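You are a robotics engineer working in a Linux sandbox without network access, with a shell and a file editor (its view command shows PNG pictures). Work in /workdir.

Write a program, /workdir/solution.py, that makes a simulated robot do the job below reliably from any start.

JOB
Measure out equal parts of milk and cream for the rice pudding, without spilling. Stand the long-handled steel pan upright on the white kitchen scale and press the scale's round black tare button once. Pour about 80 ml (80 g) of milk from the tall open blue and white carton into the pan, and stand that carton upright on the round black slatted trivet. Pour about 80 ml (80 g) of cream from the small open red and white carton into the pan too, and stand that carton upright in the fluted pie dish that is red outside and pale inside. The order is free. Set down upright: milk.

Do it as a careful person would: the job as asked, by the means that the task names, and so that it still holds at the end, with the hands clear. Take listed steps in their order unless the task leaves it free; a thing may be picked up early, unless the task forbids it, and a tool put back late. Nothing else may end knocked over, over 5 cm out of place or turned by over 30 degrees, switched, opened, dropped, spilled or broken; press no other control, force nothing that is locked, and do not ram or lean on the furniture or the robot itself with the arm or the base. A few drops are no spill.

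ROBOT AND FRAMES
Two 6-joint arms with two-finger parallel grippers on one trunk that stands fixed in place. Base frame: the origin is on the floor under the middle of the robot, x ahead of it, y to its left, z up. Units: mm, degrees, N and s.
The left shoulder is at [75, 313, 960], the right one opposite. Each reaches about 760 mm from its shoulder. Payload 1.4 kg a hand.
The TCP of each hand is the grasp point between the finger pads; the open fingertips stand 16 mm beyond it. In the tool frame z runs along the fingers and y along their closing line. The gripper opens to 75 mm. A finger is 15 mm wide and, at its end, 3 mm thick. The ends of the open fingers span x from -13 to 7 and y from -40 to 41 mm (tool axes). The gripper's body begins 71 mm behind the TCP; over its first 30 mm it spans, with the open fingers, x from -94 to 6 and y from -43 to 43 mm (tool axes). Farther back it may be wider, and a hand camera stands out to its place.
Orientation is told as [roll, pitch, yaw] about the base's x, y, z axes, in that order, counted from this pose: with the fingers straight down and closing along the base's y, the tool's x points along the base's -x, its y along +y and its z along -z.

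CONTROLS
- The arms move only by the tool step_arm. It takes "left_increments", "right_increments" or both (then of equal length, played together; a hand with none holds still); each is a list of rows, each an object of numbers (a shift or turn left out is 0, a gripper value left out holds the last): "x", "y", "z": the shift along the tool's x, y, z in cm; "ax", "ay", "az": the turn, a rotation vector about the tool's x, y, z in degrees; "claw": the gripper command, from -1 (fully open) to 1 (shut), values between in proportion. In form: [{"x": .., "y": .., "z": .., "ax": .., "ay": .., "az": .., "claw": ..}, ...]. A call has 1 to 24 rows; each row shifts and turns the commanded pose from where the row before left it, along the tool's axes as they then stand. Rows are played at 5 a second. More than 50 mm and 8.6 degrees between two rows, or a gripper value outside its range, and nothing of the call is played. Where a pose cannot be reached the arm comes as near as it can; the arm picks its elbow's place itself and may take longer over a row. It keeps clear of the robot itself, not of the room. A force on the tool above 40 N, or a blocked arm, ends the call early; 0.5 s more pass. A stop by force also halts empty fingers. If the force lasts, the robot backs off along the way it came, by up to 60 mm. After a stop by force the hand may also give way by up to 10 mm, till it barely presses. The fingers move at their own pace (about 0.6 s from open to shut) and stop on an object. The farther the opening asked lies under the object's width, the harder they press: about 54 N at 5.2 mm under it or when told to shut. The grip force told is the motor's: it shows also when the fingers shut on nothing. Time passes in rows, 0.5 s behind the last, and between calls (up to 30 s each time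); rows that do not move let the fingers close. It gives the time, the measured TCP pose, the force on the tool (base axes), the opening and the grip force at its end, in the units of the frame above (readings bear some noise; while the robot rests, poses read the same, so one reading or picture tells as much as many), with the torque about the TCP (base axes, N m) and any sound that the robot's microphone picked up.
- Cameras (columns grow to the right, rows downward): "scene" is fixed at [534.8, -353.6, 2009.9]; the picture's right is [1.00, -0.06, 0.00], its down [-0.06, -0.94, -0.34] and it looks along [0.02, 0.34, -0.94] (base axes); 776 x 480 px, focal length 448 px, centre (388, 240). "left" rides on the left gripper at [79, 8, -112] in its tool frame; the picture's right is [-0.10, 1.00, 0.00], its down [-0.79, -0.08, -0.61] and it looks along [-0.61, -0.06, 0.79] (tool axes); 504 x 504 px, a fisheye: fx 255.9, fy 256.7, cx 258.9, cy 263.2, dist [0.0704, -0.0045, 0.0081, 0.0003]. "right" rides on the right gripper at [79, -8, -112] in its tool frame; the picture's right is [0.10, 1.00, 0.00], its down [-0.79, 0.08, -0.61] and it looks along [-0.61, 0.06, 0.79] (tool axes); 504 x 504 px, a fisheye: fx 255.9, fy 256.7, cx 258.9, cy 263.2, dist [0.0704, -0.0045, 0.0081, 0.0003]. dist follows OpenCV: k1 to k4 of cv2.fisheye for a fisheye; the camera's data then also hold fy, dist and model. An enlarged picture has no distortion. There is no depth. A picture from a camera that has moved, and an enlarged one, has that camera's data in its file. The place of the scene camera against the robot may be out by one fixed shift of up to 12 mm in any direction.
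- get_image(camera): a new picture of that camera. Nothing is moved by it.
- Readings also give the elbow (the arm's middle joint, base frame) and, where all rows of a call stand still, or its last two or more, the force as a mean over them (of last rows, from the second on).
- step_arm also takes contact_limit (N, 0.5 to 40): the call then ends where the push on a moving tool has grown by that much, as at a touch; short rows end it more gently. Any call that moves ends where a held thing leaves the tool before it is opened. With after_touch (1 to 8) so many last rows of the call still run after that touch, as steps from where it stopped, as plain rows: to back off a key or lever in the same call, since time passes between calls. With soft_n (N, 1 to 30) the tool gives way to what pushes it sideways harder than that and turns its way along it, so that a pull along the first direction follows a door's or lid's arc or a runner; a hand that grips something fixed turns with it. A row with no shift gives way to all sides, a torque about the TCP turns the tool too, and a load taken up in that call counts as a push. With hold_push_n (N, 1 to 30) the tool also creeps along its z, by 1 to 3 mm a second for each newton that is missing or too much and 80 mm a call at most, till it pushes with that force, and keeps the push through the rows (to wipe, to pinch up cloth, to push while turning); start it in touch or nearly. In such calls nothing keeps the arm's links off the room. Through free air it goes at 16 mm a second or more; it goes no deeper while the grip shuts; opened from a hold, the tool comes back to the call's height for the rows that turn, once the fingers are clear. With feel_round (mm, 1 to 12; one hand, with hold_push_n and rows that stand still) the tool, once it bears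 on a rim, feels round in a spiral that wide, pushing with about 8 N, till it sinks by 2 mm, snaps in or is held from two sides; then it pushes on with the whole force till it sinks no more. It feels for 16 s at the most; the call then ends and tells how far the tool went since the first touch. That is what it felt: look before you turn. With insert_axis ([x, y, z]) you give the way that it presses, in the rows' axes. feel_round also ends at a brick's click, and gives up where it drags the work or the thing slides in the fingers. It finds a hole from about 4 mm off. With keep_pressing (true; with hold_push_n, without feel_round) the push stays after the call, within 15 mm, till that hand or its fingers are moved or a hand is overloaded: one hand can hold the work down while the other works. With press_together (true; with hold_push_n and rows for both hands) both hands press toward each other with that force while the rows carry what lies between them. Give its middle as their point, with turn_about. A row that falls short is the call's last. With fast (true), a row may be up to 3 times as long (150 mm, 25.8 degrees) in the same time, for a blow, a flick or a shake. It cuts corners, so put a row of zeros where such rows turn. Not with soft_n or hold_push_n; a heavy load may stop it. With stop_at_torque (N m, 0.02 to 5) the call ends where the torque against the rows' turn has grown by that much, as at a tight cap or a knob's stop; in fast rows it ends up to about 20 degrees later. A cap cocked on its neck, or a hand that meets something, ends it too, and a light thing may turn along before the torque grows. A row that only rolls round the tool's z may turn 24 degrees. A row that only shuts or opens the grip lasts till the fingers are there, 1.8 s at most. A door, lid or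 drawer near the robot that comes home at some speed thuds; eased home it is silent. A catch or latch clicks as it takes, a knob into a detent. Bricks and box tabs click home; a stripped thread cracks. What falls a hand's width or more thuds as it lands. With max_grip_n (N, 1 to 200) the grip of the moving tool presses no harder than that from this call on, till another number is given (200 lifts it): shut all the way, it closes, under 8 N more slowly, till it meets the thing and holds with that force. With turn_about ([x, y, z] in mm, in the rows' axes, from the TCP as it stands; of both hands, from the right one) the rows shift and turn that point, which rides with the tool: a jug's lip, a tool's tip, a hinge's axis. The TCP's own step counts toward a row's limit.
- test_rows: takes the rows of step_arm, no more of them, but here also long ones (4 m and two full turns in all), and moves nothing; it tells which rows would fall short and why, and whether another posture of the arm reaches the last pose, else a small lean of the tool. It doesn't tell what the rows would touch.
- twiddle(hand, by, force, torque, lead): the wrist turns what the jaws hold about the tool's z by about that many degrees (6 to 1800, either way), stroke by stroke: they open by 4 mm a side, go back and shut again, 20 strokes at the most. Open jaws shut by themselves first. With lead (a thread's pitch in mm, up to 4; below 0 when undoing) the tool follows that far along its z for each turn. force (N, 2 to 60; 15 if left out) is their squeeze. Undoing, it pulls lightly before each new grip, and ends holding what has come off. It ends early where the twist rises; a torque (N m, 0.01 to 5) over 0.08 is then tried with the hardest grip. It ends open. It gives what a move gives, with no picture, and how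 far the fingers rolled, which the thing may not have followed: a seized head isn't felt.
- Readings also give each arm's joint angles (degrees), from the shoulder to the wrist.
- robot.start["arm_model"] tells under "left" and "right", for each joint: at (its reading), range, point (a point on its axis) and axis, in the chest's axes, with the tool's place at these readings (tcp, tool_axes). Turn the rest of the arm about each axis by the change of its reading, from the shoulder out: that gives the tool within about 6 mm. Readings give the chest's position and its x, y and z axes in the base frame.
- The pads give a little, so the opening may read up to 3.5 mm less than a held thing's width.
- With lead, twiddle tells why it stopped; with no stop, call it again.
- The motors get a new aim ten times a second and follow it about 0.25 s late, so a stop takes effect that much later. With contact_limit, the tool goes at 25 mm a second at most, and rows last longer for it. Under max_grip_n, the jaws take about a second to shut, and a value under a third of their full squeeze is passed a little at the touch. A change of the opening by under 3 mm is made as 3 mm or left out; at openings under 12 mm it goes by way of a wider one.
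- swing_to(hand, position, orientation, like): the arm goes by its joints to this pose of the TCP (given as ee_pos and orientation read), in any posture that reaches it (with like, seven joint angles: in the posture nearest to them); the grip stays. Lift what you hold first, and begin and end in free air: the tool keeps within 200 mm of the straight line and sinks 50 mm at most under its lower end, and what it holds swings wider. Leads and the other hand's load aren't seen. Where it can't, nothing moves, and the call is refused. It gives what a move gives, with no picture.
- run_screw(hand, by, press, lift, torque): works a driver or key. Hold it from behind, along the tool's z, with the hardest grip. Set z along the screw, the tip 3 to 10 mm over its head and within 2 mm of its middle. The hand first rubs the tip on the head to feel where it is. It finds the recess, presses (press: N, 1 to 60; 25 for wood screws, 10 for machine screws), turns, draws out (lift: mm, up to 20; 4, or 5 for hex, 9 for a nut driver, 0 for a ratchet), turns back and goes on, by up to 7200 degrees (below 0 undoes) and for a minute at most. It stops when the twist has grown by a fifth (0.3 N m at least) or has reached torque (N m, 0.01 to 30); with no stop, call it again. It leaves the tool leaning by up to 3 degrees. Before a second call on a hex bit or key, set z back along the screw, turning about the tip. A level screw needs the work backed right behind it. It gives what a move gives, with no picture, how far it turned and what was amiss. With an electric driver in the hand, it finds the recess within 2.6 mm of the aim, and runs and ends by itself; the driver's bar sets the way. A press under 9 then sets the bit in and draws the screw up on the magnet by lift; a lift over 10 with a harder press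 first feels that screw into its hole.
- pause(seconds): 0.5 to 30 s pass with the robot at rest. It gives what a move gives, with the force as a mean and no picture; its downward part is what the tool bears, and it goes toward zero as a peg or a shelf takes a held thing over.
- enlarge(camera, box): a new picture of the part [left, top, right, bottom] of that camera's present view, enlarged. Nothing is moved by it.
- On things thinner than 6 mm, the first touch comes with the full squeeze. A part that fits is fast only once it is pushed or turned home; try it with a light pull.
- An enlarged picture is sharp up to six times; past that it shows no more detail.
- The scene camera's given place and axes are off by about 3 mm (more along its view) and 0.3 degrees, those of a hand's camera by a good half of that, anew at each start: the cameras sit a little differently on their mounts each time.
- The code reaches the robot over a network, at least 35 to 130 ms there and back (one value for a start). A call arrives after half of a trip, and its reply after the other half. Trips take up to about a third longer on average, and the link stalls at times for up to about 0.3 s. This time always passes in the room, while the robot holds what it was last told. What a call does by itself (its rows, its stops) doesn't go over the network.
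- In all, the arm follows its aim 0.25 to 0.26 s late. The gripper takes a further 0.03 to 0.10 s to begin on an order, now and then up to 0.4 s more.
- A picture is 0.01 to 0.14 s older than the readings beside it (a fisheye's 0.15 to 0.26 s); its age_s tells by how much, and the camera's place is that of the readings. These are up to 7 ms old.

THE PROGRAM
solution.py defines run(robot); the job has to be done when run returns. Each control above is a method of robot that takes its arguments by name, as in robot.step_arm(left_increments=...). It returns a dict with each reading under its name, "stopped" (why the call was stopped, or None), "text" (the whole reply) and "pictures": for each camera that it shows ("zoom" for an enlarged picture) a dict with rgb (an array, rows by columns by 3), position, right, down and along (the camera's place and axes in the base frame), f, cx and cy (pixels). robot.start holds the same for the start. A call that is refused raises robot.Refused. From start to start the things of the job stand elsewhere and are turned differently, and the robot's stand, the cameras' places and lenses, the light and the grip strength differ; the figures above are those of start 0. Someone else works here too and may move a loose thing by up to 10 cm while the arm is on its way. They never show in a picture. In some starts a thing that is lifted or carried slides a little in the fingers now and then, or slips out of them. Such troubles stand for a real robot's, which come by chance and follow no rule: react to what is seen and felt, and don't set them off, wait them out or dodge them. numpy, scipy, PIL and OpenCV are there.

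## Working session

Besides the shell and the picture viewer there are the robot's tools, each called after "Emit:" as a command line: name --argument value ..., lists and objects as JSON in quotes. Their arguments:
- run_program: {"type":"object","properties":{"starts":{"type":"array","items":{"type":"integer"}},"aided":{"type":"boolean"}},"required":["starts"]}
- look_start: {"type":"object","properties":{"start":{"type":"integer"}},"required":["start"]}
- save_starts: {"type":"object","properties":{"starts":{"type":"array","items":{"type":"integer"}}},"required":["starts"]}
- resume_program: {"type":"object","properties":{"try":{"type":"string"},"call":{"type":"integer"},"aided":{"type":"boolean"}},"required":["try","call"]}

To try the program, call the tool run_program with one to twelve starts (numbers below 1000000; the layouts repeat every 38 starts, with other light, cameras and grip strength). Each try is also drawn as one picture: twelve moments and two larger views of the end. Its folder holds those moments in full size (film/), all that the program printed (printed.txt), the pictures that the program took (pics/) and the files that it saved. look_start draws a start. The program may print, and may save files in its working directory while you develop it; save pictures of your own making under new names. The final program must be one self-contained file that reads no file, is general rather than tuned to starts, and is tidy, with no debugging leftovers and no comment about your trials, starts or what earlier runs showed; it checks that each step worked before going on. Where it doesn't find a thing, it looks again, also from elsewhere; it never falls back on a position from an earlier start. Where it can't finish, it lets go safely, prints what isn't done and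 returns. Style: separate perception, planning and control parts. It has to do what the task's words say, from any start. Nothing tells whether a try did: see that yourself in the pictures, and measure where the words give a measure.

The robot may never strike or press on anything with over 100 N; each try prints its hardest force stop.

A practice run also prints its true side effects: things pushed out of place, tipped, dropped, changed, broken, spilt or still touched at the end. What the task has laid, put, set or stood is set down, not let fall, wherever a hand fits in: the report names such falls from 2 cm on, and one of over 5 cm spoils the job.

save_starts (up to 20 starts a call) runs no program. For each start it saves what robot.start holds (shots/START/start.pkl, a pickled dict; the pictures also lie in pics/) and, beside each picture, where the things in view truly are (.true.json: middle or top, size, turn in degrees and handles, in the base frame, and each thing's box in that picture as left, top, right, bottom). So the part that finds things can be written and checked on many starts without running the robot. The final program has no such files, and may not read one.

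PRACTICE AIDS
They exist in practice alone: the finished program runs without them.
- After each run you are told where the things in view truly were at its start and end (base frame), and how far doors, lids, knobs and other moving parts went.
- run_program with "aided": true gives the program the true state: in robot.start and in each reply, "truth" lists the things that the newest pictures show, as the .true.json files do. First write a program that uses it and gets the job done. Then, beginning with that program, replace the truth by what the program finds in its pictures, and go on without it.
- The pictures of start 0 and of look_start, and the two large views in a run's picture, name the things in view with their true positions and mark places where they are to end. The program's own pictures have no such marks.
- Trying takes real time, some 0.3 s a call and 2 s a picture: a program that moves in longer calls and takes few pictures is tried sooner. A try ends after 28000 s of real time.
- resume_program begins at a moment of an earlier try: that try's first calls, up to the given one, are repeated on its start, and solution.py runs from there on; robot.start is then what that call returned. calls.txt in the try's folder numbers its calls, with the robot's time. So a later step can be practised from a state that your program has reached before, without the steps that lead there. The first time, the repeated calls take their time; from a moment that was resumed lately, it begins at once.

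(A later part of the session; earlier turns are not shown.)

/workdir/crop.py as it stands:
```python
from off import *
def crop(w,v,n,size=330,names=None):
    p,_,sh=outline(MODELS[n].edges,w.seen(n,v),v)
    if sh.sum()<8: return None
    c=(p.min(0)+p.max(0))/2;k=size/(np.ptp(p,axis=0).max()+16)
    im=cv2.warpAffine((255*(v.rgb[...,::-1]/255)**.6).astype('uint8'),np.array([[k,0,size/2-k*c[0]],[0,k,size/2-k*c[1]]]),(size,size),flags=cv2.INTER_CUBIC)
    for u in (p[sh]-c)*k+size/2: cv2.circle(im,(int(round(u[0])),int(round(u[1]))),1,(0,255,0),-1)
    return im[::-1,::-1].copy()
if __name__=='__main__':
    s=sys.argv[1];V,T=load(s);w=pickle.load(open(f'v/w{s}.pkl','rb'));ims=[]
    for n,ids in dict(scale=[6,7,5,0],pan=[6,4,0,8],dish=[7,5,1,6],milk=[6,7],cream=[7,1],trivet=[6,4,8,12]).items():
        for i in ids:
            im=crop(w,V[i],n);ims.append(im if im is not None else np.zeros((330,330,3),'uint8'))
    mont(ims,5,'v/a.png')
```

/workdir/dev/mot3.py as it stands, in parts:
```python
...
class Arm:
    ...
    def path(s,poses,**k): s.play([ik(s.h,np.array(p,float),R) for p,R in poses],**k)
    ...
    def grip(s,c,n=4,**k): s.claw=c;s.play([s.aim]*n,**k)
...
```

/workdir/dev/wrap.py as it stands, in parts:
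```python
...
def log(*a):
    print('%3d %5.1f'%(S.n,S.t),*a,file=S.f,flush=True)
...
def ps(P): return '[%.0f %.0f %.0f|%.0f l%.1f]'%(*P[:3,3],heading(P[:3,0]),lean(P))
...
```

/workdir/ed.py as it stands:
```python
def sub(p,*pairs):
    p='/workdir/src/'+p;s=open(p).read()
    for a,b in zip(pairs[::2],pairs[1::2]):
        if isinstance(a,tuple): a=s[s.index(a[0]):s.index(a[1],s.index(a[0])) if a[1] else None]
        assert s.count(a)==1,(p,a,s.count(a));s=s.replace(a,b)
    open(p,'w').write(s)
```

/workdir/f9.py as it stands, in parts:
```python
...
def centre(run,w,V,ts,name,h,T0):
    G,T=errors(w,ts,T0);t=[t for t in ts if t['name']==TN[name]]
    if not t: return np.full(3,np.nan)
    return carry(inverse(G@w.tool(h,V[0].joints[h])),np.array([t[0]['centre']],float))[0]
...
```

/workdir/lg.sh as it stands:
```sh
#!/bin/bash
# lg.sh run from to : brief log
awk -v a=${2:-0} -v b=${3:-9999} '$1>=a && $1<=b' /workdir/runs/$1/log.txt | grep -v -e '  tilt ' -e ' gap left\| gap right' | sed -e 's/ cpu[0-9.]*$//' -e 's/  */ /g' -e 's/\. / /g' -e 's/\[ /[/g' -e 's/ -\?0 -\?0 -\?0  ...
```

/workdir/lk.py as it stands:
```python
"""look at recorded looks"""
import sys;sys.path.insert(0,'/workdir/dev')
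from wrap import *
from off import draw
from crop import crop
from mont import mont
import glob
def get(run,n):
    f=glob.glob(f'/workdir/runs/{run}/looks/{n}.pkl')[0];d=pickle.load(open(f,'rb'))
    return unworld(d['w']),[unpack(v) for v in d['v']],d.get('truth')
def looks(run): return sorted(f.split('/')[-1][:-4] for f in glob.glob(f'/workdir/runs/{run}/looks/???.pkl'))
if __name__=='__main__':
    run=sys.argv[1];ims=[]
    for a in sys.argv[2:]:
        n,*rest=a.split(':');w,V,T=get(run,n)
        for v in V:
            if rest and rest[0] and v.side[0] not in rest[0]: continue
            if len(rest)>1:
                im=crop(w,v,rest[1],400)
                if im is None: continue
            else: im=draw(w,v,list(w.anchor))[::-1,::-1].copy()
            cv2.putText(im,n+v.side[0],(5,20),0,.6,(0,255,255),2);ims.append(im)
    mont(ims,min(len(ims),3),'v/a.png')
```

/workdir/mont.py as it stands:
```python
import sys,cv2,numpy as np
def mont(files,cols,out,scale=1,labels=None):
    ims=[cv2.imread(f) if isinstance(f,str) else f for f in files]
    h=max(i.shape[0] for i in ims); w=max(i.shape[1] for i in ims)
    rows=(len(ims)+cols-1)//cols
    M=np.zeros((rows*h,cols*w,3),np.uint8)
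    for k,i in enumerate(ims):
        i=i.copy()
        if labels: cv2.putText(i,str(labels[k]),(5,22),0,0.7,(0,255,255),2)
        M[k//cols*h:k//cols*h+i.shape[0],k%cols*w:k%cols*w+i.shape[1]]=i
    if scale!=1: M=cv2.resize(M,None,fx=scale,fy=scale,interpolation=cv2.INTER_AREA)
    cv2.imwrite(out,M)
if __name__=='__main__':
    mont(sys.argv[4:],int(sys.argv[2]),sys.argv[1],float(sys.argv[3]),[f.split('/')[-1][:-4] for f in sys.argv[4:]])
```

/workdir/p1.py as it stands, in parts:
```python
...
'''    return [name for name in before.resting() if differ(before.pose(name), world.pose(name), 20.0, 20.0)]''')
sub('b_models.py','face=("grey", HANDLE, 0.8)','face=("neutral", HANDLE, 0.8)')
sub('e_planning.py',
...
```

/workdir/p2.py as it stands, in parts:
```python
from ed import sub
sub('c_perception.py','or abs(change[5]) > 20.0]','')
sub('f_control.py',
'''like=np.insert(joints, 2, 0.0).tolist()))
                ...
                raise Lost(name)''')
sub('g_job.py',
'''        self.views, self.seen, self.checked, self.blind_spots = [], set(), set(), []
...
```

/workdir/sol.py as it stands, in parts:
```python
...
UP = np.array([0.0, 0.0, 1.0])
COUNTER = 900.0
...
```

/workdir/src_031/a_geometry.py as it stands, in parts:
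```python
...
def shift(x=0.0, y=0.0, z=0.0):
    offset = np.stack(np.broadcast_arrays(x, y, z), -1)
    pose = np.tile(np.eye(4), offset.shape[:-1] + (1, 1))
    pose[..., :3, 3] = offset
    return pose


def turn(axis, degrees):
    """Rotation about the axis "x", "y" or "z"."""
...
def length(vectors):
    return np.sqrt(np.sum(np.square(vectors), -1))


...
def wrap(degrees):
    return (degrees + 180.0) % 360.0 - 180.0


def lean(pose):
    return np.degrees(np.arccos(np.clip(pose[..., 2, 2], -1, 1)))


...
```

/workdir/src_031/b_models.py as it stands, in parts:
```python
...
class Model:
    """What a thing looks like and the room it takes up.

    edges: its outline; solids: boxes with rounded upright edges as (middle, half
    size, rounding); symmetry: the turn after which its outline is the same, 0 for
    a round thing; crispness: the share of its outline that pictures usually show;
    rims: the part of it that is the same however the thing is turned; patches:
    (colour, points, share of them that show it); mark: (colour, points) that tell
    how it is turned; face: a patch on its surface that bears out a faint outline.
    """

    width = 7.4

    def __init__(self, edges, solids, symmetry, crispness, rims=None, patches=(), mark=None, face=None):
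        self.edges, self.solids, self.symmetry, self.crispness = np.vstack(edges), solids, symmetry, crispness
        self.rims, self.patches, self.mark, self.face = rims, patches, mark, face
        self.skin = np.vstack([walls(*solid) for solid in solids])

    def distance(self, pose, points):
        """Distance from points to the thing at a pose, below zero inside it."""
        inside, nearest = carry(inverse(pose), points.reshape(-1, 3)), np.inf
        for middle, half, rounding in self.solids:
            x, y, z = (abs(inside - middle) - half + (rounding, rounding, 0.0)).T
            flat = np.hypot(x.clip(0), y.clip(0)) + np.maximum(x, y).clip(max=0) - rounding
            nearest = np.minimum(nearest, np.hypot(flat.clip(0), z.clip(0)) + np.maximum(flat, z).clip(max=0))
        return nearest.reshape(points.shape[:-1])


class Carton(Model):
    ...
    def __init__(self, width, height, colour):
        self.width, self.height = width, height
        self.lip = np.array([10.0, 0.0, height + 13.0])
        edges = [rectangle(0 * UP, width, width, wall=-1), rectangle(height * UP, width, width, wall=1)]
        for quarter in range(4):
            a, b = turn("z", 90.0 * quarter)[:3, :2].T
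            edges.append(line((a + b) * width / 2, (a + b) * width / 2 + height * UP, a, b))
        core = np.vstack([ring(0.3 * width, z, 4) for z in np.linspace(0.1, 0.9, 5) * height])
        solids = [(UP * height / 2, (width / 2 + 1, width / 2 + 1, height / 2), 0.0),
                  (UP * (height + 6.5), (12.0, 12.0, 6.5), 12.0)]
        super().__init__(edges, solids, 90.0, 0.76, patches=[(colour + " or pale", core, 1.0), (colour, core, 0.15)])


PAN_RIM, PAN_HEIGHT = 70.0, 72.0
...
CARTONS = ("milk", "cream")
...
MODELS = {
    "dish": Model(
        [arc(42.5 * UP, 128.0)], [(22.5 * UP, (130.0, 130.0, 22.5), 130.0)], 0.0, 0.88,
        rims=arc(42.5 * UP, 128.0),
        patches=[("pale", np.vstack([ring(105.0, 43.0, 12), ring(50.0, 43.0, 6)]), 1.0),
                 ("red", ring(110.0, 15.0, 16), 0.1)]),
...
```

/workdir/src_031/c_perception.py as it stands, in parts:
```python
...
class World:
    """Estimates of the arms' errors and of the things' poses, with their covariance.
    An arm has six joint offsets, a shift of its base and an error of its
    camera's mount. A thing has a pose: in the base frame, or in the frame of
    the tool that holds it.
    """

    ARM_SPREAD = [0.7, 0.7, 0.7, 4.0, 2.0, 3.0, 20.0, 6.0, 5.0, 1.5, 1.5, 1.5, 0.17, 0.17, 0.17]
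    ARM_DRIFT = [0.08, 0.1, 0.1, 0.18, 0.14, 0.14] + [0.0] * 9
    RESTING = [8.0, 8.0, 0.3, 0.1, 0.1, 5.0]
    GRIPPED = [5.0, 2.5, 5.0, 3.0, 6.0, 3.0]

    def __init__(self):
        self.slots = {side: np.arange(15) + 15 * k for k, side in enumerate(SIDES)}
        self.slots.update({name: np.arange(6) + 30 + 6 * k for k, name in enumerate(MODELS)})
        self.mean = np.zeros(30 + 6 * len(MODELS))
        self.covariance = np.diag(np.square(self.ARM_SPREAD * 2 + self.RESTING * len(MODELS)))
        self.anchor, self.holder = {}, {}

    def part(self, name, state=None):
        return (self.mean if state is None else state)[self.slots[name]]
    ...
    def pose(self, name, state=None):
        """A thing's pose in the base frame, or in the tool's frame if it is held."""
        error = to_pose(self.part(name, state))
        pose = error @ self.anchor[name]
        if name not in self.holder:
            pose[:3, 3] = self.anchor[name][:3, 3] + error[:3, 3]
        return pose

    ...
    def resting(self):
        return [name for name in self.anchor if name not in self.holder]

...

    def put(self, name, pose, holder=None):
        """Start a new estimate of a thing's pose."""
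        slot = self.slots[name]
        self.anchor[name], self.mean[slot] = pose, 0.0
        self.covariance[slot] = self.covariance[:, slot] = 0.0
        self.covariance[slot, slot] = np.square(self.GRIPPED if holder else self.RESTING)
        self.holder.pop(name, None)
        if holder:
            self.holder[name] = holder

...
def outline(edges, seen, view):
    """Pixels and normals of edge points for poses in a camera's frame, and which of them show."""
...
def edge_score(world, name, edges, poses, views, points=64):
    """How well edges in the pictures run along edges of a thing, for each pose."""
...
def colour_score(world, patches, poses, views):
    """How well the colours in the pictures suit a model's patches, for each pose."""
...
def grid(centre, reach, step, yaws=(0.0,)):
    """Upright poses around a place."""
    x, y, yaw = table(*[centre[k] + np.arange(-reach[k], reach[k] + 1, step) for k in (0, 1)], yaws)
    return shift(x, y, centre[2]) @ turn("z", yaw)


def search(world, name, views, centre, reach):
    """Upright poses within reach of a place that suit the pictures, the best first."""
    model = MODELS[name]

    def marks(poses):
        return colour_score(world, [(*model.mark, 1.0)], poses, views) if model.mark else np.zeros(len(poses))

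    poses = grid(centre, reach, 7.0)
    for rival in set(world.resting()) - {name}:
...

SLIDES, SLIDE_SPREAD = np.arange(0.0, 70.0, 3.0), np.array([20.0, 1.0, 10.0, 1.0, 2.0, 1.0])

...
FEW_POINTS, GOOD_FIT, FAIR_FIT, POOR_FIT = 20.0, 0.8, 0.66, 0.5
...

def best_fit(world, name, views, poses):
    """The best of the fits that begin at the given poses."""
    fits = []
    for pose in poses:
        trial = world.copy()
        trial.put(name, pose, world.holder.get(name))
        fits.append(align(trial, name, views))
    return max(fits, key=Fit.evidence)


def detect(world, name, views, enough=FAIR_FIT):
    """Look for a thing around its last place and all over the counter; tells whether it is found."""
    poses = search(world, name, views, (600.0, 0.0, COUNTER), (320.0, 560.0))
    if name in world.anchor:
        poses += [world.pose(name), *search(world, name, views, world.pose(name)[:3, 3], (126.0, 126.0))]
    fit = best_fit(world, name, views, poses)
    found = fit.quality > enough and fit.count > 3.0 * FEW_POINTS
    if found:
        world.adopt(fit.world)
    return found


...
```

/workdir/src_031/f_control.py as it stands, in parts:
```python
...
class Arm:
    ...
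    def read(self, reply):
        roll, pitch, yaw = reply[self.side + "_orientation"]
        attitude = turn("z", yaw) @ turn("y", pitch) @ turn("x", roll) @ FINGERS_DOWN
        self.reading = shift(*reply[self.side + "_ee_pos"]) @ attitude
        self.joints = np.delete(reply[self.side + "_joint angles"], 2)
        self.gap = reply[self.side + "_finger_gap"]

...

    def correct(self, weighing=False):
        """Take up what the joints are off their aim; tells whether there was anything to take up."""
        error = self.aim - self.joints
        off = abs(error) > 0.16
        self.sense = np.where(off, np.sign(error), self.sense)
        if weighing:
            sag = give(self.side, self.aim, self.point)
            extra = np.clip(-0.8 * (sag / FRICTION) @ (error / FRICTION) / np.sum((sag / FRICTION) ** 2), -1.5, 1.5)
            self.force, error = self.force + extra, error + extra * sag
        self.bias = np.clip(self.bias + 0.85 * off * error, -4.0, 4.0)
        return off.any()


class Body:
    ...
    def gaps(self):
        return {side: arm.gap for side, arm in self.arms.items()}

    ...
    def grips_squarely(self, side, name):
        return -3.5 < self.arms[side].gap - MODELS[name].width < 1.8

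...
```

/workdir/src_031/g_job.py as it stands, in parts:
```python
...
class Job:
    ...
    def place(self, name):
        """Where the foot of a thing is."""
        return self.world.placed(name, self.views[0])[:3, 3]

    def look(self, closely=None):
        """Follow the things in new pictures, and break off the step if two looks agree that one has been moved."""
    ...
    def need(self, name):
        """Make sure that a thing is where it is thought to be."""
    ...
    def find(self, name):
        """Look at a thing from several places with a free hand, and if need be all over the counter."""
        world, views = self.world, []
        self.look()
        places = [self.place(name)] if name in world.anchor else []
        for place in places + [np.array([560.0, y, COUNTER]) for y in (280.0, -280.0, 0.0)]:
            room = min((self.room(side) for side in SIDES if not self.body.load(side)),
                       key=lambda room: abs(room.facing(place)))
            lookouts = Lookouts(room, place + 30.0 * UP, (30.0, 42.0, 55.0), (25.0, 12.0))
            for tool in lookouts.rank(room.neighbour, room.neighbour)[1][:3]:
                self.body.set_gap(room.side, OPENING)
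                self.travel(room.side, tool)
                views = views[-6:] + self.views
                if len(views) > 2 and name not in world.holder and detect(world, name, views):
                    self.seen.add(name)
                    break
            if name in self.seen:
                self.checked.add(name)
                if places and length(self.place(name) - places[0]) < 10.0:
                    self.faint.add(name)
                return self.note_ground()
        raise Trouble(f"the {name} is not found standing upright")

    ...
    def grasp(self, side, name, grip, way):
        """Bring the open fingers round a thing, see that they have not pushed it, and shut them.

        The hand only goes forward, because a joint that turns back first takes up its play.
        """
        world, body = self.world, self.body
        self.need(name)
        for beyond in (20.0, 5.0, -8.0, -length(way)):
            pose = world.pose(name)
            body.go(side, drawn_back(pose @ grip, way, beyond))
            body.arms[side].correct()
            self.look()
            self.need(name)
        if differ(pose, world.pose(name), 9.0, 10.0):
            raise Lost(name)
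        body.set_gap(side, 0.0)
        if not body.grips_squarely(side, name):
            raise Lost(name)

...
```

View /workdir/v/a.png

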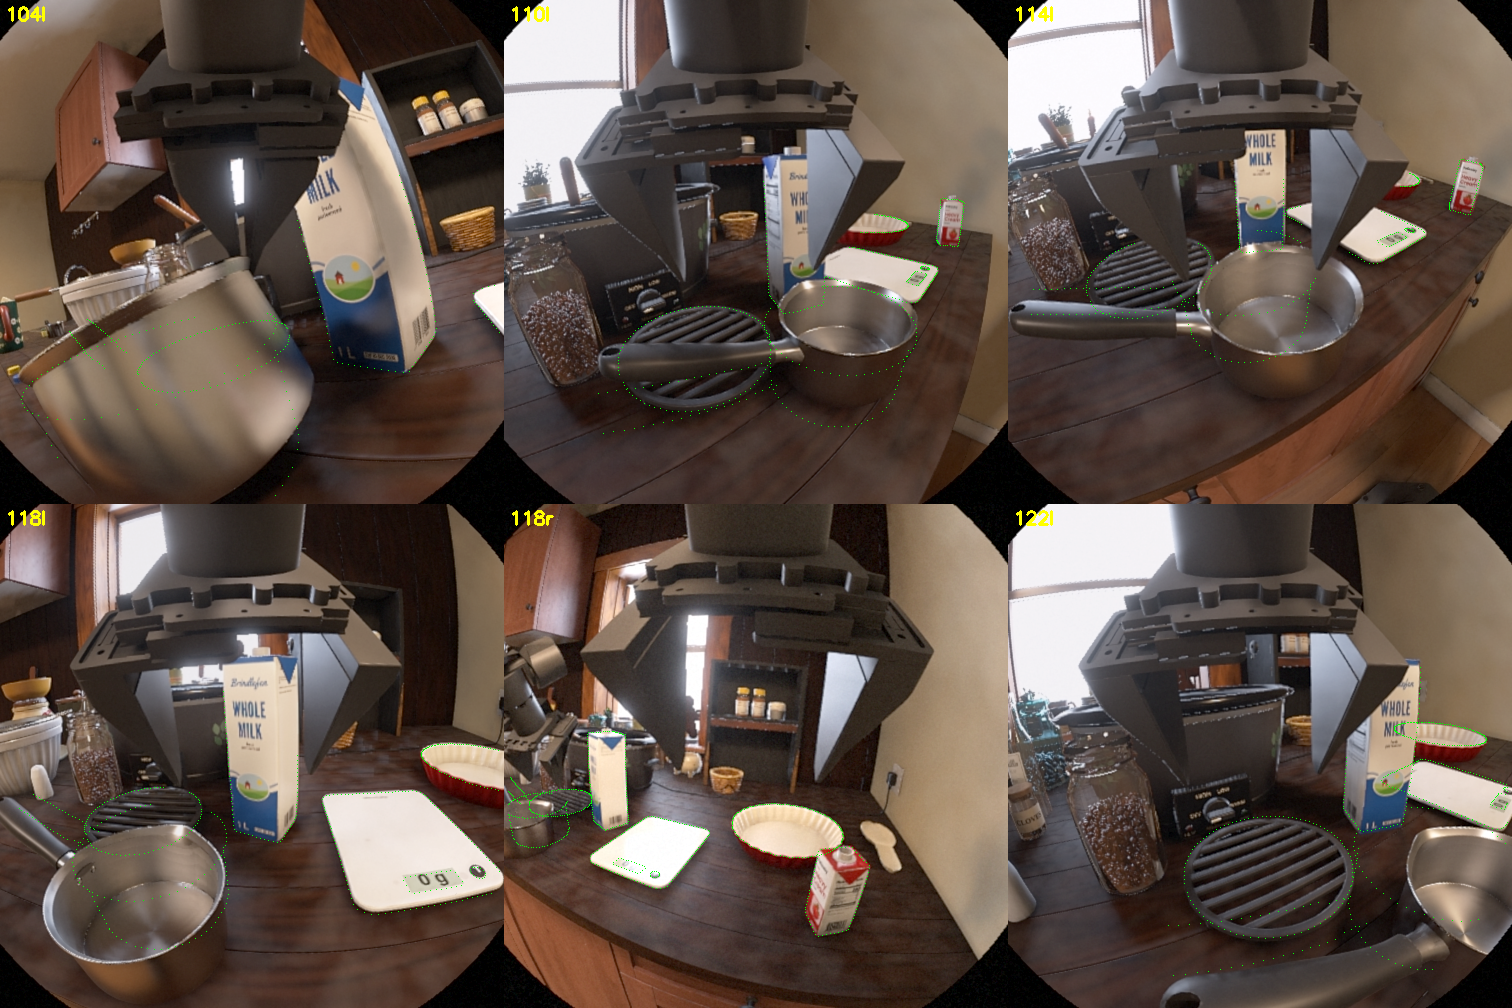

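```bash
cd /workdir; cat > q1.py <<'E'
from lk import *
R='031_start230'
VV=[]
for n in('110','114','118'):
    w,V,T=get(R,n);VV+=V
    print(n,ps(w.pose('pan')))
    for views in (V,VV):
        P=search(w,'pan',views,w.pose('pan')[:3,3],(126.,126.))
        for p in P:
            f=best_fit(w,'pan',views,[p]);print('   ',len(views),ps(p),ps(f.world.pose('pan')),'%.0f %.2f'%(f.count,f.quality))
w2,_,_=get(R,'148');P=w2.pose('pan');print('true',ps(P))
for n in('110','114','118','122'):
    w,V,T=get(R,n);f=best_fit(w,'pan',V,[P]);print(n,ps(f.world.pose('pan')),f.count,f.quality,edge_score(w,'pan',MODELS['pan'].rims,P[None],V,24))
E
python3 q1.py
```

```text
110 [483 248 900|82 l0.0]
    2 [490 225 900|64 l0.0] [489 225 900|63 l0.0] 197 0.71
    2 [490 225 900|64 l0.0] [489 225 900|63 l0.0] 197 0.71
114 [483 248 900|82 l0.0]
    2 [435 238 900|68 l0.0] [435 239 900|68 l0.0] 171 0.40
    4 [490 227 900|62 l0.0] [489 226 900|62 l0.0] 363 0.53
    4 [435 238 900|68 l0.0] [435 239 900|68 l0.0] 350 0.22
    4 [572 135 900|48 l0.0] [571 135 900|48 l0.0] 234 0.24
    4 [530 211 900|90 l0.0] [531 211 900|90 l0.0] 348 0.36
118 [483 248 900|82 l0.0]
    2 [437 241 900|86 l0.0] [437 241 900|87 l0.0] 163 0.51
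    6 [436 241 900|78 l0.0] [436 240 900|78 l0.0] 515 0.64
    6 [570 135 900|48 l0.0] [571 136 900|48 l0.0] 373 0.24
true [435 242 900|77 l0.0]
110 [435 241 900|77 l0.0] 171.9349607162469 0.08060369752356264 [0.]
114 [435 239 900|78 l0.0] 171.93052514348204 0.9150429220822279 [0.2]
118 [436 241 900|77 l0.0] 173.04739931730984 1.0353772424676508 [0.4]
122 [432 243 900|77 l0.0] 111.3458735691799 0.9392195783031456 [0.3]
```

```bash
cd /workdir; grep -n 'TAKE\|!!!' runs/031_start215/log.txt | head; awk '/TAKE milk/{f=1} f{print} /LEAVE|POUR milk/{if(f&&c++>0)exit}' runs/031_start215/log.txt | grep 'go \|rel\[\|!!!\|gap' | sed 's/look .*rel/look rel/' | cut -c1-150 | head -40
```

```text
5: 31  34.8 TAKE pan
65:141 184.5 TAKE milk
82:174 221.3 !!! Lost milk
91:187 239.7 TAKE milk
227:365 390.4 TAKE cream
159 210.2   go left [ 7.7 -0.6 -0.9 -0.2  0.9 -0.1] gap74
162 211.2   look rel[-8.2 -0.8 82.5  1.1 -0.8  0.2] cpu0.5
163 213.2   go left [ 0.2 -0.8 -1.4  0.1 -0.1  0. ] gap74
166 214.3   look rel[-0.3  1.  68.6  0.1  0.  -0. ] cpu0.6
167 216.2   go left [-0.7 -3.3  0.7  0.5 -0.   0.2] gap74
170 217.2   look rel[ 0.5 -0.  53.5 -0.4  0.  -0.1] cpu0.5
171 220.2   go left [-0.6  0.9 -0.   0.1 -0.2 -0.2] gap74
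174 221.3   look rel[ -0.4  -1.2   6.2 -15.7  -0.1  -1.4] cpu1.3
174 221.3 !!! Lost milk
175 226.4   go left [ 7.3  3.8 -0.5 -0.3  1.1 -0. ] gap74
193 252.1   go left [ 2.8  3.   0.6 -0.6  0.3  0.3] gap74
196 253.1   look rel[-3.3 -1.9 81.5  1.3 -0.3 -0.2] cpu0.5
197 255.3   go left [ 1.2  1.3  0.1 -0.1  0.2  0.1] gap74
200 256.4   look rel[-1.5 -0.8 66.2  0.4 -0.2 -0.1] cpu0.5
201 258.3   go left [ 0.6  1.7  0.4 -0.1  0.2  0. ] gap74
204 259.3   look rel[-0.1 -1.8 53.   0.4 -0.1 -0. ] cpu0.5
205 262.3   go left [-1.4  0.3 -0.3  0.   0.1 -0.2] gap74
208 263.4   look rel[ 1.1 -0.4  0.7  0.1 -0.2  0.1] cpu1.3
209 266.3   gap left 0.0 66.7
214 271.1   go left [4.8 0.1 2.1 0.  0.2 0.2] gap67
220 275.1   look  PRI 0:100 dis 44:110 cre 44:102 sca 48:105 pan 92:73/76/74/54 tri 27:110  held[726 153 942|88 l0.5] F2.0 gap66.7 cpu1.3
224 281.4   look  PRI 0:100 dis 14:63 cre 31:103 sca 75:107 pan 121:78/88/85 tri 26:110  Dpan[ 0.2 -1.1  0.   0.1  0.1 -5. ] Dtri[ 0.8  2.2  0.  -0.  
229 286.8   look  PRI 0:100 dis 14:63 cre 31:107 sca 75:104 pan 140:100 tri 37:111  Dl[0.3 0.6 1.5] held[606 129 954|93 l0.2] F2.0 gap66.7 cpu0.6
235 294.9   look  PRI 0:100 dis 49:95 cre 51:114 sca 109:106 pan 178:105 tri 17:109  Dpan[ 0.4  2.4 -0.2  0.   0.   0.3] Dl[ 0.8  1.6 -0.3] held[587 1
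236 296.6   go left [ 1.8 -1.   3.  -0.2  0.3 -0.2] gap67
338 355.4   look  PRI 0:100 dis 16:63 cre 31:95 sca 75:106 pan 140:103 tri 38:104  held[607 129 953|93 l0.3] F1.5 gap66.3 cpu0.6
```

```bash
cd /workdir; for r in runs/031_start*; do echo $r; awk '/TAKE milk/{f=1} /POUR milk/{f=0} f{print}' $r/log.txt | grep 'rel\[' | sed 's/.*rel//' | awk '{printf "%s ", $0} END{print ""}' | sed 's/\[\([^ ]*\) \([^ ]*\) [^ ]* \([^ ]*\) [^ ]* \([^]]*\)\]/(y \2 rx \3 rz \4)/g'; done
```

```text
runs/031_start201
(y 0.3 rx  rz -0.6  0.2 -0.2) cpu0.7 (y -0.8 rx -0.1 rz  0.3) cpu0.6 (y 0.6 rx 53.9 rz 0.2  0.1 -0. ) cpu0.6 (y 1.5 rx  rz 0.7 -0.4  0.2 -0.1) cpu0.6 
runs/031_start204
(y -1.2 rx -0.9 rz  0.2) cpu1.3 (y 0.5 rx 0.6 rz  -0.7  0.  -0.2) cpu0.6 (y 0.5 rx 0.9 rz -0.7  0.1 -0.2) cpu0.6 (y 2.2 rx  rz -0.6  0.6 -0.3) cpu0.5 
runs/031_start206
(y 0.3 rx 83.6 rz  0.2 -0.2) cpu0.5 (y 0.7 rx 1.7 rz -0.4  0.1 -0.1) cpu0.5 (y 0.5 rx 1.8 rz -0.5  0.2 -0.2) cpu0.5 (y -0.8 rx 0.3 rz -0.3 -0.2) cpu0.6 
runs/031_start207
(y  rx 82. rz  0.3 -0.3 -0.1) cpu0.5 (y -1.1 rx -0.2 rz  0. ) cpu0.5 (y  rx 54.9 rz  0.   0. ) cpu0.5 (y 0.1 rx 0.9 rz 1.1  0.1  0.1 -0. ) cpu0.5 
runs/031_start208

runs/031_start213
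(y 3. rx  rz 81.2  0.4  0.5  0. ) cpu0.6 (y 1.2 rx 0.4 rz  0.5  0.2  0.3) cpu1.3 (y  rx 55.4 rz -0.5 -0.1) cpu0.5 (y 1.8 rx  rz  0.  -0.1  0. ) cpu0.5 
runs/031_start215
(y -0.8 rx  rz -0.8  0.2) cpu0.5 (y  rx  rz  0.1  0.  -0. ) cpu0.6 (y 0.5 rx  rz -0.4  0.  -0.1) cpu0.5 (y -0.4 rx -1.2 rz  6.2 -15.7  -0.1  -1.4) cpu1.3 (y -1.9 rx  rz -0.3 -0.2) cpu0.5 (y -0.8 rx  rz -0.2 -0.1) cpu0.5 (y -1.8 rx  rz 0.4 -0.1 -0. ) cpu0.5 (y 1.1 rx  rz  0.1 -0.2  0.1) cpu1.3 
runs/031_start220
(y  rx 83.2 rz 0.5 -0.2 -0.3) cpu0.5 (y 5.3 rx 64.1 rz 0.9  0.7  0.2) cpu0.6 (y 1.8 rx 52.6 rz 0.9  0.   0.1) cpu0.6 (y 2.9 rx -0.5 rz 0.7  0.1  0.1) cpu0.6 
runs/031_start222
(y  rx 80.9 rz -0.4  0.5) cpu0.5 (y 0.1 rx 0.8 rz -0.9  0.1  0.2) cpu0.6 (y -0. rx 53.2 rz -0.2 -0. ) cpu0.5 (y -0.1 rx -0.3 rz 0.2 -0.3) cpu0.6 
runs/031_start230
(y -1.1 rx -0.9 rz -0.1) cpu0.6 (y 1.1 rx 66.2 rz  0.4 -0.3) cpu1.3 (y 0.7 rx 0.8 rz  -0.3  0.  -0.3) cpu1.1 (y 0.5 rx  rz -0.3  0.1  0. ) cpu0.5 
runs/031_start232
(y -3.7 rx -0.1 rz  0.2) cpu0.5 (y 2.7 rx  rz  0.4  0.3  0.1) cpu1.3 (y 3. rx -1.2 rz  0.3  0.4 -0.1) cpu1.4 (y 1.5 rx 0.9 rz 0.5 -0.2  0.4 -0.2) cpu0.5 (y  rx 81.3 rz -1.2  0.7) cpu0.5 (y  rx 0.3 rz -0.1 -0.5  0.1) cpu0.5 (y  rx 54.6 rz 0.2  0.   0.1) cpu0.5 (y 4.7 rx 0.4 rz  0.   0.7 -0.3) cpu0.5 
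runs/031_start235
(y  rx 83. rz -0.1 -0.4 -0.8) cpu0.5 (y -0.7 rx -0.2 rz -0.4) cpu0.5 (y -0.5 rx -0. rz -0.1 -0.3) cpu0.6 (y 2. rx  rz -0.3 -0.2  0.2  0.6) cpu1.1 
```

```bash
cd /workdir; W=260 ./lg.sh 031_start215 159 175; cat > q2.py <<'E'
from lk import *
import re
# per look in milk grasp: go-offset vs. offset at look
for r in sorted(glob.glob('runs/031_start*')):
    L=open(r+'/log.txt').read().split('\n');on=False;out=[]
    for i,l in enumerate(L):
        if 'TAKE milk' in l: on=True
        if 'POUR milk' in l: on=False
        if on and 'rel[' in l:
            rel=np.array(re.search(r'rel\[([^\]]*)\]',l).group(1).split(),float)
            g=re.search(r'go \w+ \[([^\]]*)\]',L[i-1])
            if g: out.append('%+.1f/%+.1f'%(-float(g.group(1).split()[1]),rel[1]))
    print(r[-3:],*out)
E
python3 q2.py
```

```text
159 210.2 go left [7.7 -0.6 -0.9 -0.2 0.9 -0.1] gap74
162 211.2 look dis 44:111 mil 112:115 cre 44:94 sca 83:101 pan 119:82 tri 58:91 Dtri[-2 1.7 0 0 0 -0.1] rel[-8.2 -0.8 82.5 1.1 -0.8 0.2]
163 213.2 go left [0.2 -0.8 -1.4 0.1 -0.1 0 ] gap74
166 214.3 look dis 44:111 mil 111:110 cre 44:93 sca 84:102 pan 116:93 tri 50:104 rel[-0.3 1 68.6 0.1 0 -0 ]
167 216.2 go left [-0.7 -3.3 0.7 0.5 -0 0.2] gap74
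170 217.2 look dis 44:112 mil 99:115 cre 44:94 sca 82:103 pan 115:92 tri 44:109 Dl[0.4 1.6 -0.1] rel[0.5 -0 53.5 -0.4 0 -0.1]
171 220.2 go left [-0.6 0.9 -0 0.1 -0.2 -0.2] gap74
174 221.3 look dis 51:108 mil 49:79/107/80/46/43 cre 44:101 sca 76:104 pan 112:105 tri 24:117 Dmil[0.7 -6.7 -0 -0.2 0.1 15.7] rel[-0.4 -1.2 6.2 -15.7 -0.1 -1.4]
174 221.3 !!! Lost milk
175 226.4 go left [7.3 3.8 -0.5 -0.3 1.1 -0 ] gap74
175 226.4 FIND milk
201 -0.1/-1.0 -0.8/-0.8 -1.3/-1.7 -0.6/-1.0
204 +0.5/-1.2 -0.5/+0.6 +0.6/+0.9 -0.6/-1.0
206 +1.5/-0.1 +1.6/+1.7 +1.3/+1.8 -0.3/-0.8
207 +1.4/+3.6 -1.3/-1.1 +1.0/+1.2 +0.5/+0.9
208
213 +2.1/+4.6 +0.3/+0.4 -0.1/+0.4 -0.4/-0.2
215 +0.6/-0.8 +0.8/+1.0 +3.3/-0.0 -0.9/-1.2 -3.0/-1.9 -1.3/-0.8 -1.7/-1.8 -0.3/-0.4
220 -1.8/-0.7 -1.0/-0.8 -1.1/-1.6 -0.9/-0.6
222 +2.8/+1.1 -0.3/+0.8 +0.1/-0.0 +0.3/-0.1
230 +0.8/-1.1 -0.7/-0.6 +1.4/+0.8 -0.6/-0.6
232 -0.7/-3.7 -1.4/-2.0 -0.8/-1.2 +0.9/+0.9 -3.4/-5.9 +0.3/+0.3 +0.6/+0.6 +0.9/+0.4
235 +0.1/+2.1 -0.0/-0.7 -1.3/-0.5 +1.1/+1.4
```

```bash
cd /workdir; cat > ed1.py <<'E'
from ed import sub
sub('c_perception.py',
('def search(world, name, views, centre, reach):','SLIDES, SLIDE_SPREAD'),
'''def polish(world, name, views, pose):
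    """The score and the pose of a thing that is near a given pose, but may be turned any way about its axis."""
    model = MODELS[name]

    def marks(poses):
        return colour_score(world, [(*model.mark, 1.0)], poses, views) if model.mark else np.zeros(len(poses))

    if model.rims is None:
        stages = [(model.edges, 30.0, 6.0, np.arange(0.0, model.symmetry, 8.0))]
    else:
        handle = model.edges[length(model.edges[:, :2]) > length(model.rims[0, :2]) + 5.0]
        stages = [(model.rims, 6.0, 2.0, 0.0)] + [(handle, 0.0, 1.0, np.arange(0.0, 360.0, 2.0))] * bool(model.symmetry)
    for edges, span, step, yaws in stages + [(model.edges, 6.0, 2.0, np.arange(-6.0, 6.1, 2.0) if model.symmetry else 0.0)]:
        near = pose @ grid(np.zeros(3), (span, span), step, yaws)
        fits = edge_score(world, name, edges, near, views, 64 if model.rims is None else 200)
        pose = near[(fits * (1.0 + 0.3 * marks(near))).argmax()]
    twins = pose @ turn("z", np.arange(0.0, 360.0, model.symmetry or 360.0))
    return fits.max() * colour_score(world, model.patches, pose[None], views)[0], twins[marks(twins).argmax()]


def shortlist(world, name, views, poses, scores):
    """The best few of some scored poses that lie well apart, polished."""
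    found, apart = [], 65.0 if MODELS[name].rims is None else 41.0
    for _ in range(5):
        pose = poses[scores.argmax()]
        scores = scores * (length(poses[:, :2, 3] - pose[:2, 3]) > apart)
        found.append(polish(world, name, views, pose))
    found.sort(key=lambda entry: -entry[0])
    return [pose for score, pose in found if score >= 0.6 * found[0][0]]


def search(world, name, views, centre, reach):
    """Upright poses within reach of a place that suit the pictures, the best first."""
    model, poses = MODELS[name], grid(centre, reach, 7.0)
    for rival in set(world.resting()) - {name}:
        if abs(world.pose(rival)[2, 3] - centre[2]) < 4.0:
            inside = MODELS[rival].distance(world.pose(rival), poses[:, :3, 3] + 9.0 * UP) < 15.0
            poses = poses[~inside | inside.all()]
    scores = colour_score(world, model.patches, poses, views)
    if model.rims is not None:
        likely = scores >= 0.3 * scores.max()
        poses = poses[likely]
        scores = scores[likely] * edge_score(world, name, model.rims, poses, views, 24)
    return shortlist(world, name, views, poses, scores)


def search_aslant(world, views):
    """Poses of the pan near its last place that suit the pictures, if it may lean on something or stand on it."""
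    random, spread = np.random.default_rng(0), np.array([45.0, 45.0, 10.0, 18.0, 18.0])
    rims = random.normal((*world.pose("pan")[:2, 3], COUNTER + PAN_HEIGHT + 18.0, 0.0, 0.0), spread, (80000, 5))
    for jitter in (6.0, 4.0, 3.0, 2.0, 1.0, 0.0):
        poses = shift(*rims.T[:3]) @ turn("x", rims[:, 3]) @ turn("y", rims[:, 4]) @ shift(z=-PAN_HEIGHT)
        scores = np.concatenate([edge_score(world, "pan", MODELS["pan"].rims, part, views, 24)
                                 for part in np.array_split(poses, len(poses) // 8000)])
        rims = random.normal(np.repeat(rims[scores.argsort()[-800:]], 20, 0), jitter)
    return shortlist(world, "pan", views, poses, scores)


''',
'''    GRIPPED = [5.0, 2.5, 5.0, 3.0, 6.0, 3.0]
''','''    GRIPPED = [5.0, 2.5, 5.0, 3.0, 6.0, 3.0]
    ASLANT = [8.0, 8.0, 8.0, 6.0, 6.0, 6.0]
''',
'''    def put(self, name, pose, holder=None):''','''    def put(self, name, pose, holder=None, spread=None):''',
'''np.square(self.GRIPPED if holder else self.RESTING)
        self.holder.pop''','''np.square(spread or (self.GRIPPED if holder else self.RESTING))
        self.holder.pop''',
'''def best_fit(world, name, views, poses):''','''def best_fit(world, name, views, poses, spread=None):''',
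'''trial.put(name, pose, world.holder.get(name))''','''trial.put(name, pose, world.holder.get(name), spread)''',
'''    fit = best_fit(world, name, views, poses)
    found =''','''    fit = best_fit(world, name, views, poses)
    if name == "pan" and name in world.anchor and fit.quality < GOOD_FIT:
        aslant = best_fit(world, name, views, search_aslant(world, views), World.ASLANT)
        fit = aslant if aslant.quality > GOOD_FIT and lean(aslant.world.pose(name)) < 50.0 else fit
    found =''')
sub('b_models.py',
'''    width = 7.4

''','''    width, gaps = 7.4, (3.9, 11.5)

''',
'''    how it is turned; face: a patch on its surface that bears out a faint outline.
''','''    how it is turned; face: a patch on its surface that bears out a faint outline;
    width: its thickness where it is gripped; gaps: the openings of a square grip.
''',
'''        self.width, self.height = width, height
''','''        self.width, self.height, self.gaps = width, height, (width - 3.5, width + 1.8)
''')
sub('f_control.py',
'''        return -3.5 < self.arms[side].gap - MODELS[name].width < 1.8''','''        return MODELS[name].gaps[0] < self.arms[side].gap < MODELS[name].gaps[1]''',
'''    def correct(self, weighing=False):''','''    def accept(self):
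        """Take the angles at which the joints have come to rest as their aim, and leave the command as it is."""
        self.bias, self.aim = self.bias + self.aim - self.joints, self.joints

    def correct(self, weighing=False):''')
sub('g_job.py',
'''            body.arms[side].correct()
            self.look()
            self.need(name)
''','''            self.look()
            body.arms[side].accept()
            if name in CARTONS:
                self.need(name)
''',
'''        world, views = self.world, []
        self.look()
''','''        world, views = self.world, []
        self.faint.add(name)
        self.look()
''',
'views = views[-6:] + self.views','views = views[-4:] + self.views',
'''                if places and length(self.place(name) - places[0]) < 10.0:
                    self.faint.add(name)
''','''                if not places or length(self.place(name) - places[0]) > 10.0:
                    self.faint.discard(name)
''')
E
python3 ed1.py && ./build.sh && cat > q3.py <<'E'
from lk import *
import time
R='031_start230'
for n in('110','114','118','122'):
    w,V,T=get(R,n);t=time.time()
    P=search(w,'pan',V,w.pose('pan')[:3,3],(126.,126.))
    f=best_fit(w,'pan',V,P);print(n,len(P),ps(f.world.pose('pan')),'%.0f %.2f'%(f.count,f.quality),time.time()-t)
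    t=time.time();P=search_aslant(w,V);f=best_fit(w,'pan',V,P,World.ASLANT);print('  aslant',len(P),ps(f.world.pose('pan')),'%.0f %.2f'%(f.count,f.quality),time.time()-t)
R='031_start208'
for n in('077','081'):
    w,V,T=get(R,n);print(ps(w.pose('pan')))
    t=time.time();P=search_aslant(w,V);f=best_fit(w,'pan',V,P,World.ASLANT);print('  aslant',[ps(p) for p in P],ps(f.world.pose('pan')),'%.0f %.2f'%(f.count,f.quality),time.time()-t)
E
python3 q3.py
```

```text
110 1 [489 225 900|66 l0.0] 198 0.81 0.3621375560760498
  aslant 5 [490 225 899|67 l0.4] 197 0.81 2.2239415645599365
114 1 [435 239 900|75 l0.0] 174 0.82 0.34586596488952637
  aslant 5 [416 407 936|65 l44.3] 67 0.54 2.2171902656555176
118 1 [436 241 900|77 l0.0] 173 1.02 0.33919215202331543
  aslant 5 [437 242 899|77 l0.7] 173 1.05 2.148266077041626
122 1 [432 243 900|78 l0.0] 111 0.86 0.3454599380493164
  aslant 5 [433 243 898|78 l0.6] 112 0.93 2.227987051010132
[433 25 900|60 l0.0]
  aslant ['[469 61 917|98 l20.3]', '[355 -40 918|-3 l49.3]', '[446 136 898|86 l26.5]', '[525 -58 893|38 l21.9]', '[473 -96 928|-100 l7.9]'] [458 56 919|97 l19.5] 117 1.06 2.112438678741455
[433 25 900|60 l0.0]
  aslant ['[463 59 918|98 l20.1]', '[352 -42 920|-35 l47.2]', '[529 -55 892|40 l25.0]', '[448 136 896|83 l26.9]'] [457 56 919|96 l19.8] 117 1.09 2.0704569816589355
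```

```bash
cd /workdir; python3 - <<'E'
from ed import sub
sub('c_perception.py','spread, (80000, 5))','spread, (160000, 5))')
E
./build.sh; cat > solution.py <<'E'
import sys; sys.path.insert(0,'/workdir/dev')
import wrap
def run(robot): wrap.run(robot,resume='/workdir/runs/031_start208/looks/068s.pkl')
E
```

```text
(no output)
```

Emit:
resume_program --try "031_start208" --call 68

```text
start 208: the program ran to its end; ended at 598 s after 468 calls; force stops 0; side effects: none; picture: runs/032_start208/film.png
truly, at the start (base frame, mm): milk pan middle [483.0, 325.0, 949.0], turned 90.0 degrees; kitchen scale pan top [588.0, -20.0, 918.0], turned -90.0 degrees; kitchen scale tare button middle [484.0, -75.0, 919.0], slid to -0.0 (shut 0.0, open 2.0); milk carton middle [631.0, 135.0, 1016.0], turned 17.0 degrees; trivet middle [615.0, 330.0, 909.0], turned -90.0 degrees; heavy cream carton middle [491.0, -357.0, 966.0], turned 129.0 degrees; pie dish middle [716.0, -274.0, 922.0], turned -169.0 degrees; lid middle [450.0, 750.0, 905.0], turned -90.0 degrees; dish cupboard drawer middle [596.0, -276.0, 779.0], slid to -0.0 (shut 0.0, open 465.0); kitchen scale middle [570.0, -20.0, 909.0], turned -90.0 degrees; cinnamon sugar jar middle [694.0, 470.0, 981.0], turned -90.0 degrees; left pantry cupboard door middle [401.0, 648.0, 510.0], turned to 0.0 degrees (shut 0.0, open 108.0); slow cooker dial middle [703.0, 350.0, 943.0], turned to 0.0 degrees (shut 0.0, open 180.0); mixing bowl middle [711.0, 726.0, 974.0], turned -90.0 degrees; mesh strainer middle [670.0, 759.0, 1018.0], turned -38.0 degrees
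truly, at the end (base frame, mm): milk pan middle [665.0, -28.0, 967.0], turned -5.0 degrees; kitchen scale tare button middle [484.0, -75.0, 919.0], slid to -0.0 (shut 0.0, open 2.0); milk carton middle [619.0, 332.0, 1034.0], turned 41.0 degrees; trivet middle [615.0, 330.0, 909.0], turned -90.0 degrees; heavy cream carton middle [698.0, -275.0, 973.0], turned -178.0 degrees; pie dish middle [716.0, -274.0, 922.0], turned -169.0 degrees
truly, parts that move: kitchen scale tare button slides from 0 (shut) to 2 (open) mm: -0 at the start, -0 to 2 on the way, -0 at the end; dish cupboard drawer slides from 0 (shut) to 465 (open) mm: -0 at the start, -0 to -0 on the way, -0 at the end; left pantry cupboard door turns from 0 (shut) to 108 (open) degrees: 0 at the start, 0 to 0 on the way, 0 at the end; slow cooker dial turns from 0 (shut) to 180 (open) degrees: 0 at the start, 0 to 0 on the way, 0 at the end
Done: 77 g of milk and 79 g of cream are in the pan.
```

```bash
cd /workdir; W=190 ./lg.sh 032_start208 68 150 | cut -c1-190
```

```text
 68 0.0 PARK right
 68 0.0 LEAVE pan scale [581 -16 918|0 l0.1]
 68 0.0 route left (512 204 1005|40 34 12) (424 -70 1028|6 33 12) (360 -93 1025|-17 33 10) (411 -111 1007|-33 34 9) (531 -53 1009|-51 33 9)
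 72 104.9 look dis 93:110 mil 57:88 cre 54:97 sca 211:95 pan 107:92/75 tri 0:0 held[446 127 960|73 l1.7] F4.0 gap7.0
 73 108.7 STOPPED stopped in row 8 (left hand): the held thing left the tool; the commanded pose is now the measured one time: 108.7
 74 109.6 !!! Lost pan
 74 109.6 FIND pan
 77 110.7 look dis 125:108 mil 92:77/73/73/77 cre 54:110 sca 115:92 pan 154:21/19/25/42/44/28 tri 31:65/51/58/52/18/52 
 78 115.2 route left (437 -38 1046|10 30 11) (397 88 1066|-60 54 0)
 82 121.2 look dis 85:110 mil 96:112 cre 74:103 sca 96:83 pan 213:8/16/51/9 tri 29:95 
 82 121.2 route left (397 88 1066|-60 54 -0) (365 76 1038|-36 67 0)
 86 126.3 look dis 76:108 mil 96:102 cre 59:98 sca 72:89 pan 199:17/16/41/9/20 tri 44:101 
 86 126.3 found pan 379:41/35/13/34/33/11/44/6/26/22/89/89/89/89/48
 86 126.3 TAKE pan
 86 126.3 grip 2.8 left (-59 -22 61|-68 34 12)
 86 126.3 PARK right
 87 140.2 route left (364 76 1039|-36 67 -0) (479 53 1071|24 36 -9)
 91 145.7 look dis 84:106 mil 91:94 cre 54:97 sca 122:96 pan 159:103 tri 78:110 
 92 148.0 go left [4.4 0.3 2.1 -0.1 0.4 0.4] gap35
 95 149.1 look dis 83:105 mil 81:92 cre 54:97 sca 132:94 pan 166:101 tri 68:85 rel[45 -11.2 32.7 0.5 -0.4 -0.3]
 96 151.1 go left [-3.8 -0 -2.6 -0.1 -0.3 -0.2] gap35
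 99 152.2 look dis 83:107 mil 69:91 cre 54:102 sca 136:97 pan 163:101 tri 61:86 rel[40.3 -8 28.3 0.3 0.2 0.2]
100 154.6 go left [0.1 -0.3 0.4 0.1 -0.1 -0.1] gap35
103 155.8 look dis 83:109 mil 57:85 cre 54:101 sca 149:97 pan 166:106 tri 43:90 rel[27.4 -6.2 17.4 0.2 0.1 0.3]
104 158.2 go left [-1.1 0.4 -1.8 0.1 0.2 -0.4] gap35
107 159.4 look dis 84:110 mil 38:62/53/35/55/52 cre 54:99 sca 168:92 pan 159:68/22/23/26/17/15/29 tri 15:107 rel[1.3 -0.7 1.1 0.3 -0.1 0.5]
112 166.1 bear left off [0.8 -0.7 -3.4] F3.8
113 168.3 go left [-0.6 -2.5 -0.1 0.3 0.1 -0.3] gap8
116 171.4 trim left off [1.5 -1.6 -2.8] bias [-0.1 0.2 0.6 -0.4 0.3 -0.5] F3.8
119 172.5 look dis 87:106 mil 26:100 cre 54:102 sca 171:93 pan 141:89/97 tri 9:61 Dpan[1.6 -2.1 0.9 -0.4 -1.1 1.2] held[464 66 962|104 l16.5] F3.8 gap7.6
119 172.5 PARK right
119 172.5 LEAVE pan scale [582 -14 918|1 l0.2]
119 172.5 route left (486 31 1039|23 36 -9) (388 -141 1034|-33 36 -1) (522 -33 1006|-69 36 11)
123 181.1 look dis 55:109 mil 9:87 cre 109:110 sca 15:96 pan 121:80/84 tri 9:87 Dpan[1.2 -3.1 0 -0.6 -0.6 -0.2] held[416 -98 962|43 l9.0] F3.8 gap7.0
127 187.4 look dis 55:108 mil 22:96 cre 92:101 sca 139:94 pan 120:84/117 tri 26:115 Dmil[-3.4 -1 -0 0 0 0.1] Dpan[4.1 -7.4 -2 -4.1 -1.9 3.3] held[585 -22 939|4 l4.5] F3.8 gap6.2
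128 190.2 go left [5.7 -1.2 3 0.5 0.4 -0.3] gap6
130 192.3 trim left off [3 1.7 2.8] bias [-0.1 -0 0 -0.6 0.5 -0.1] F3.8
133 193.4 look dis 55:108 mil 22:104 cre 81:100 sca 142:98 pan 133:108/113 tri 30:121 Dpan[-0.9 -1.8 -0.9 -0.9 0.7 0.4] held[584 -14 938|1 l0.9] F3.8 gap6.0
134 195.6 go left [0.4 1.3 0.3 -0.2 0.3 -0.1] gap6
135 197.6 go left [-2.1 2.7 -0.9 -0.4 0 0.2] gap6
136 199.4 bear left off [2.1 1.3 1.2] F-0.3
139 204.9 go left [-0.2 5 -1.7 -0.8 0.2 -0.1] gap34
142 206.1 look dis 100:100 mil 25:88 cre 78:107 sca 138:92 pan 178:64/36/67 tri 33:115 Dl[0.3 -0.8 1.6]
142 206.1 PARK left
142 206.1 route left (520 -23 1041|-72 41 12) (293 263 1186|-5 48 3)
146 212.1 look dis 88:109 mil 152:116 cre 92:100 sca 163:102 pan 163:76/76/102 tri 51:91 Dmil[2.9 1.6 -0 -0 0 -1 ] Dpan[-0.9 0.4 -0.1 -0 0 -5.3]
150 217.5 look dis 94:110 mil 109:117 cre 81:108 sca 137:96 pan 139:105 tri 85:99 Dtri[0.7 -2.2 0 -0 0 -0.1]
```

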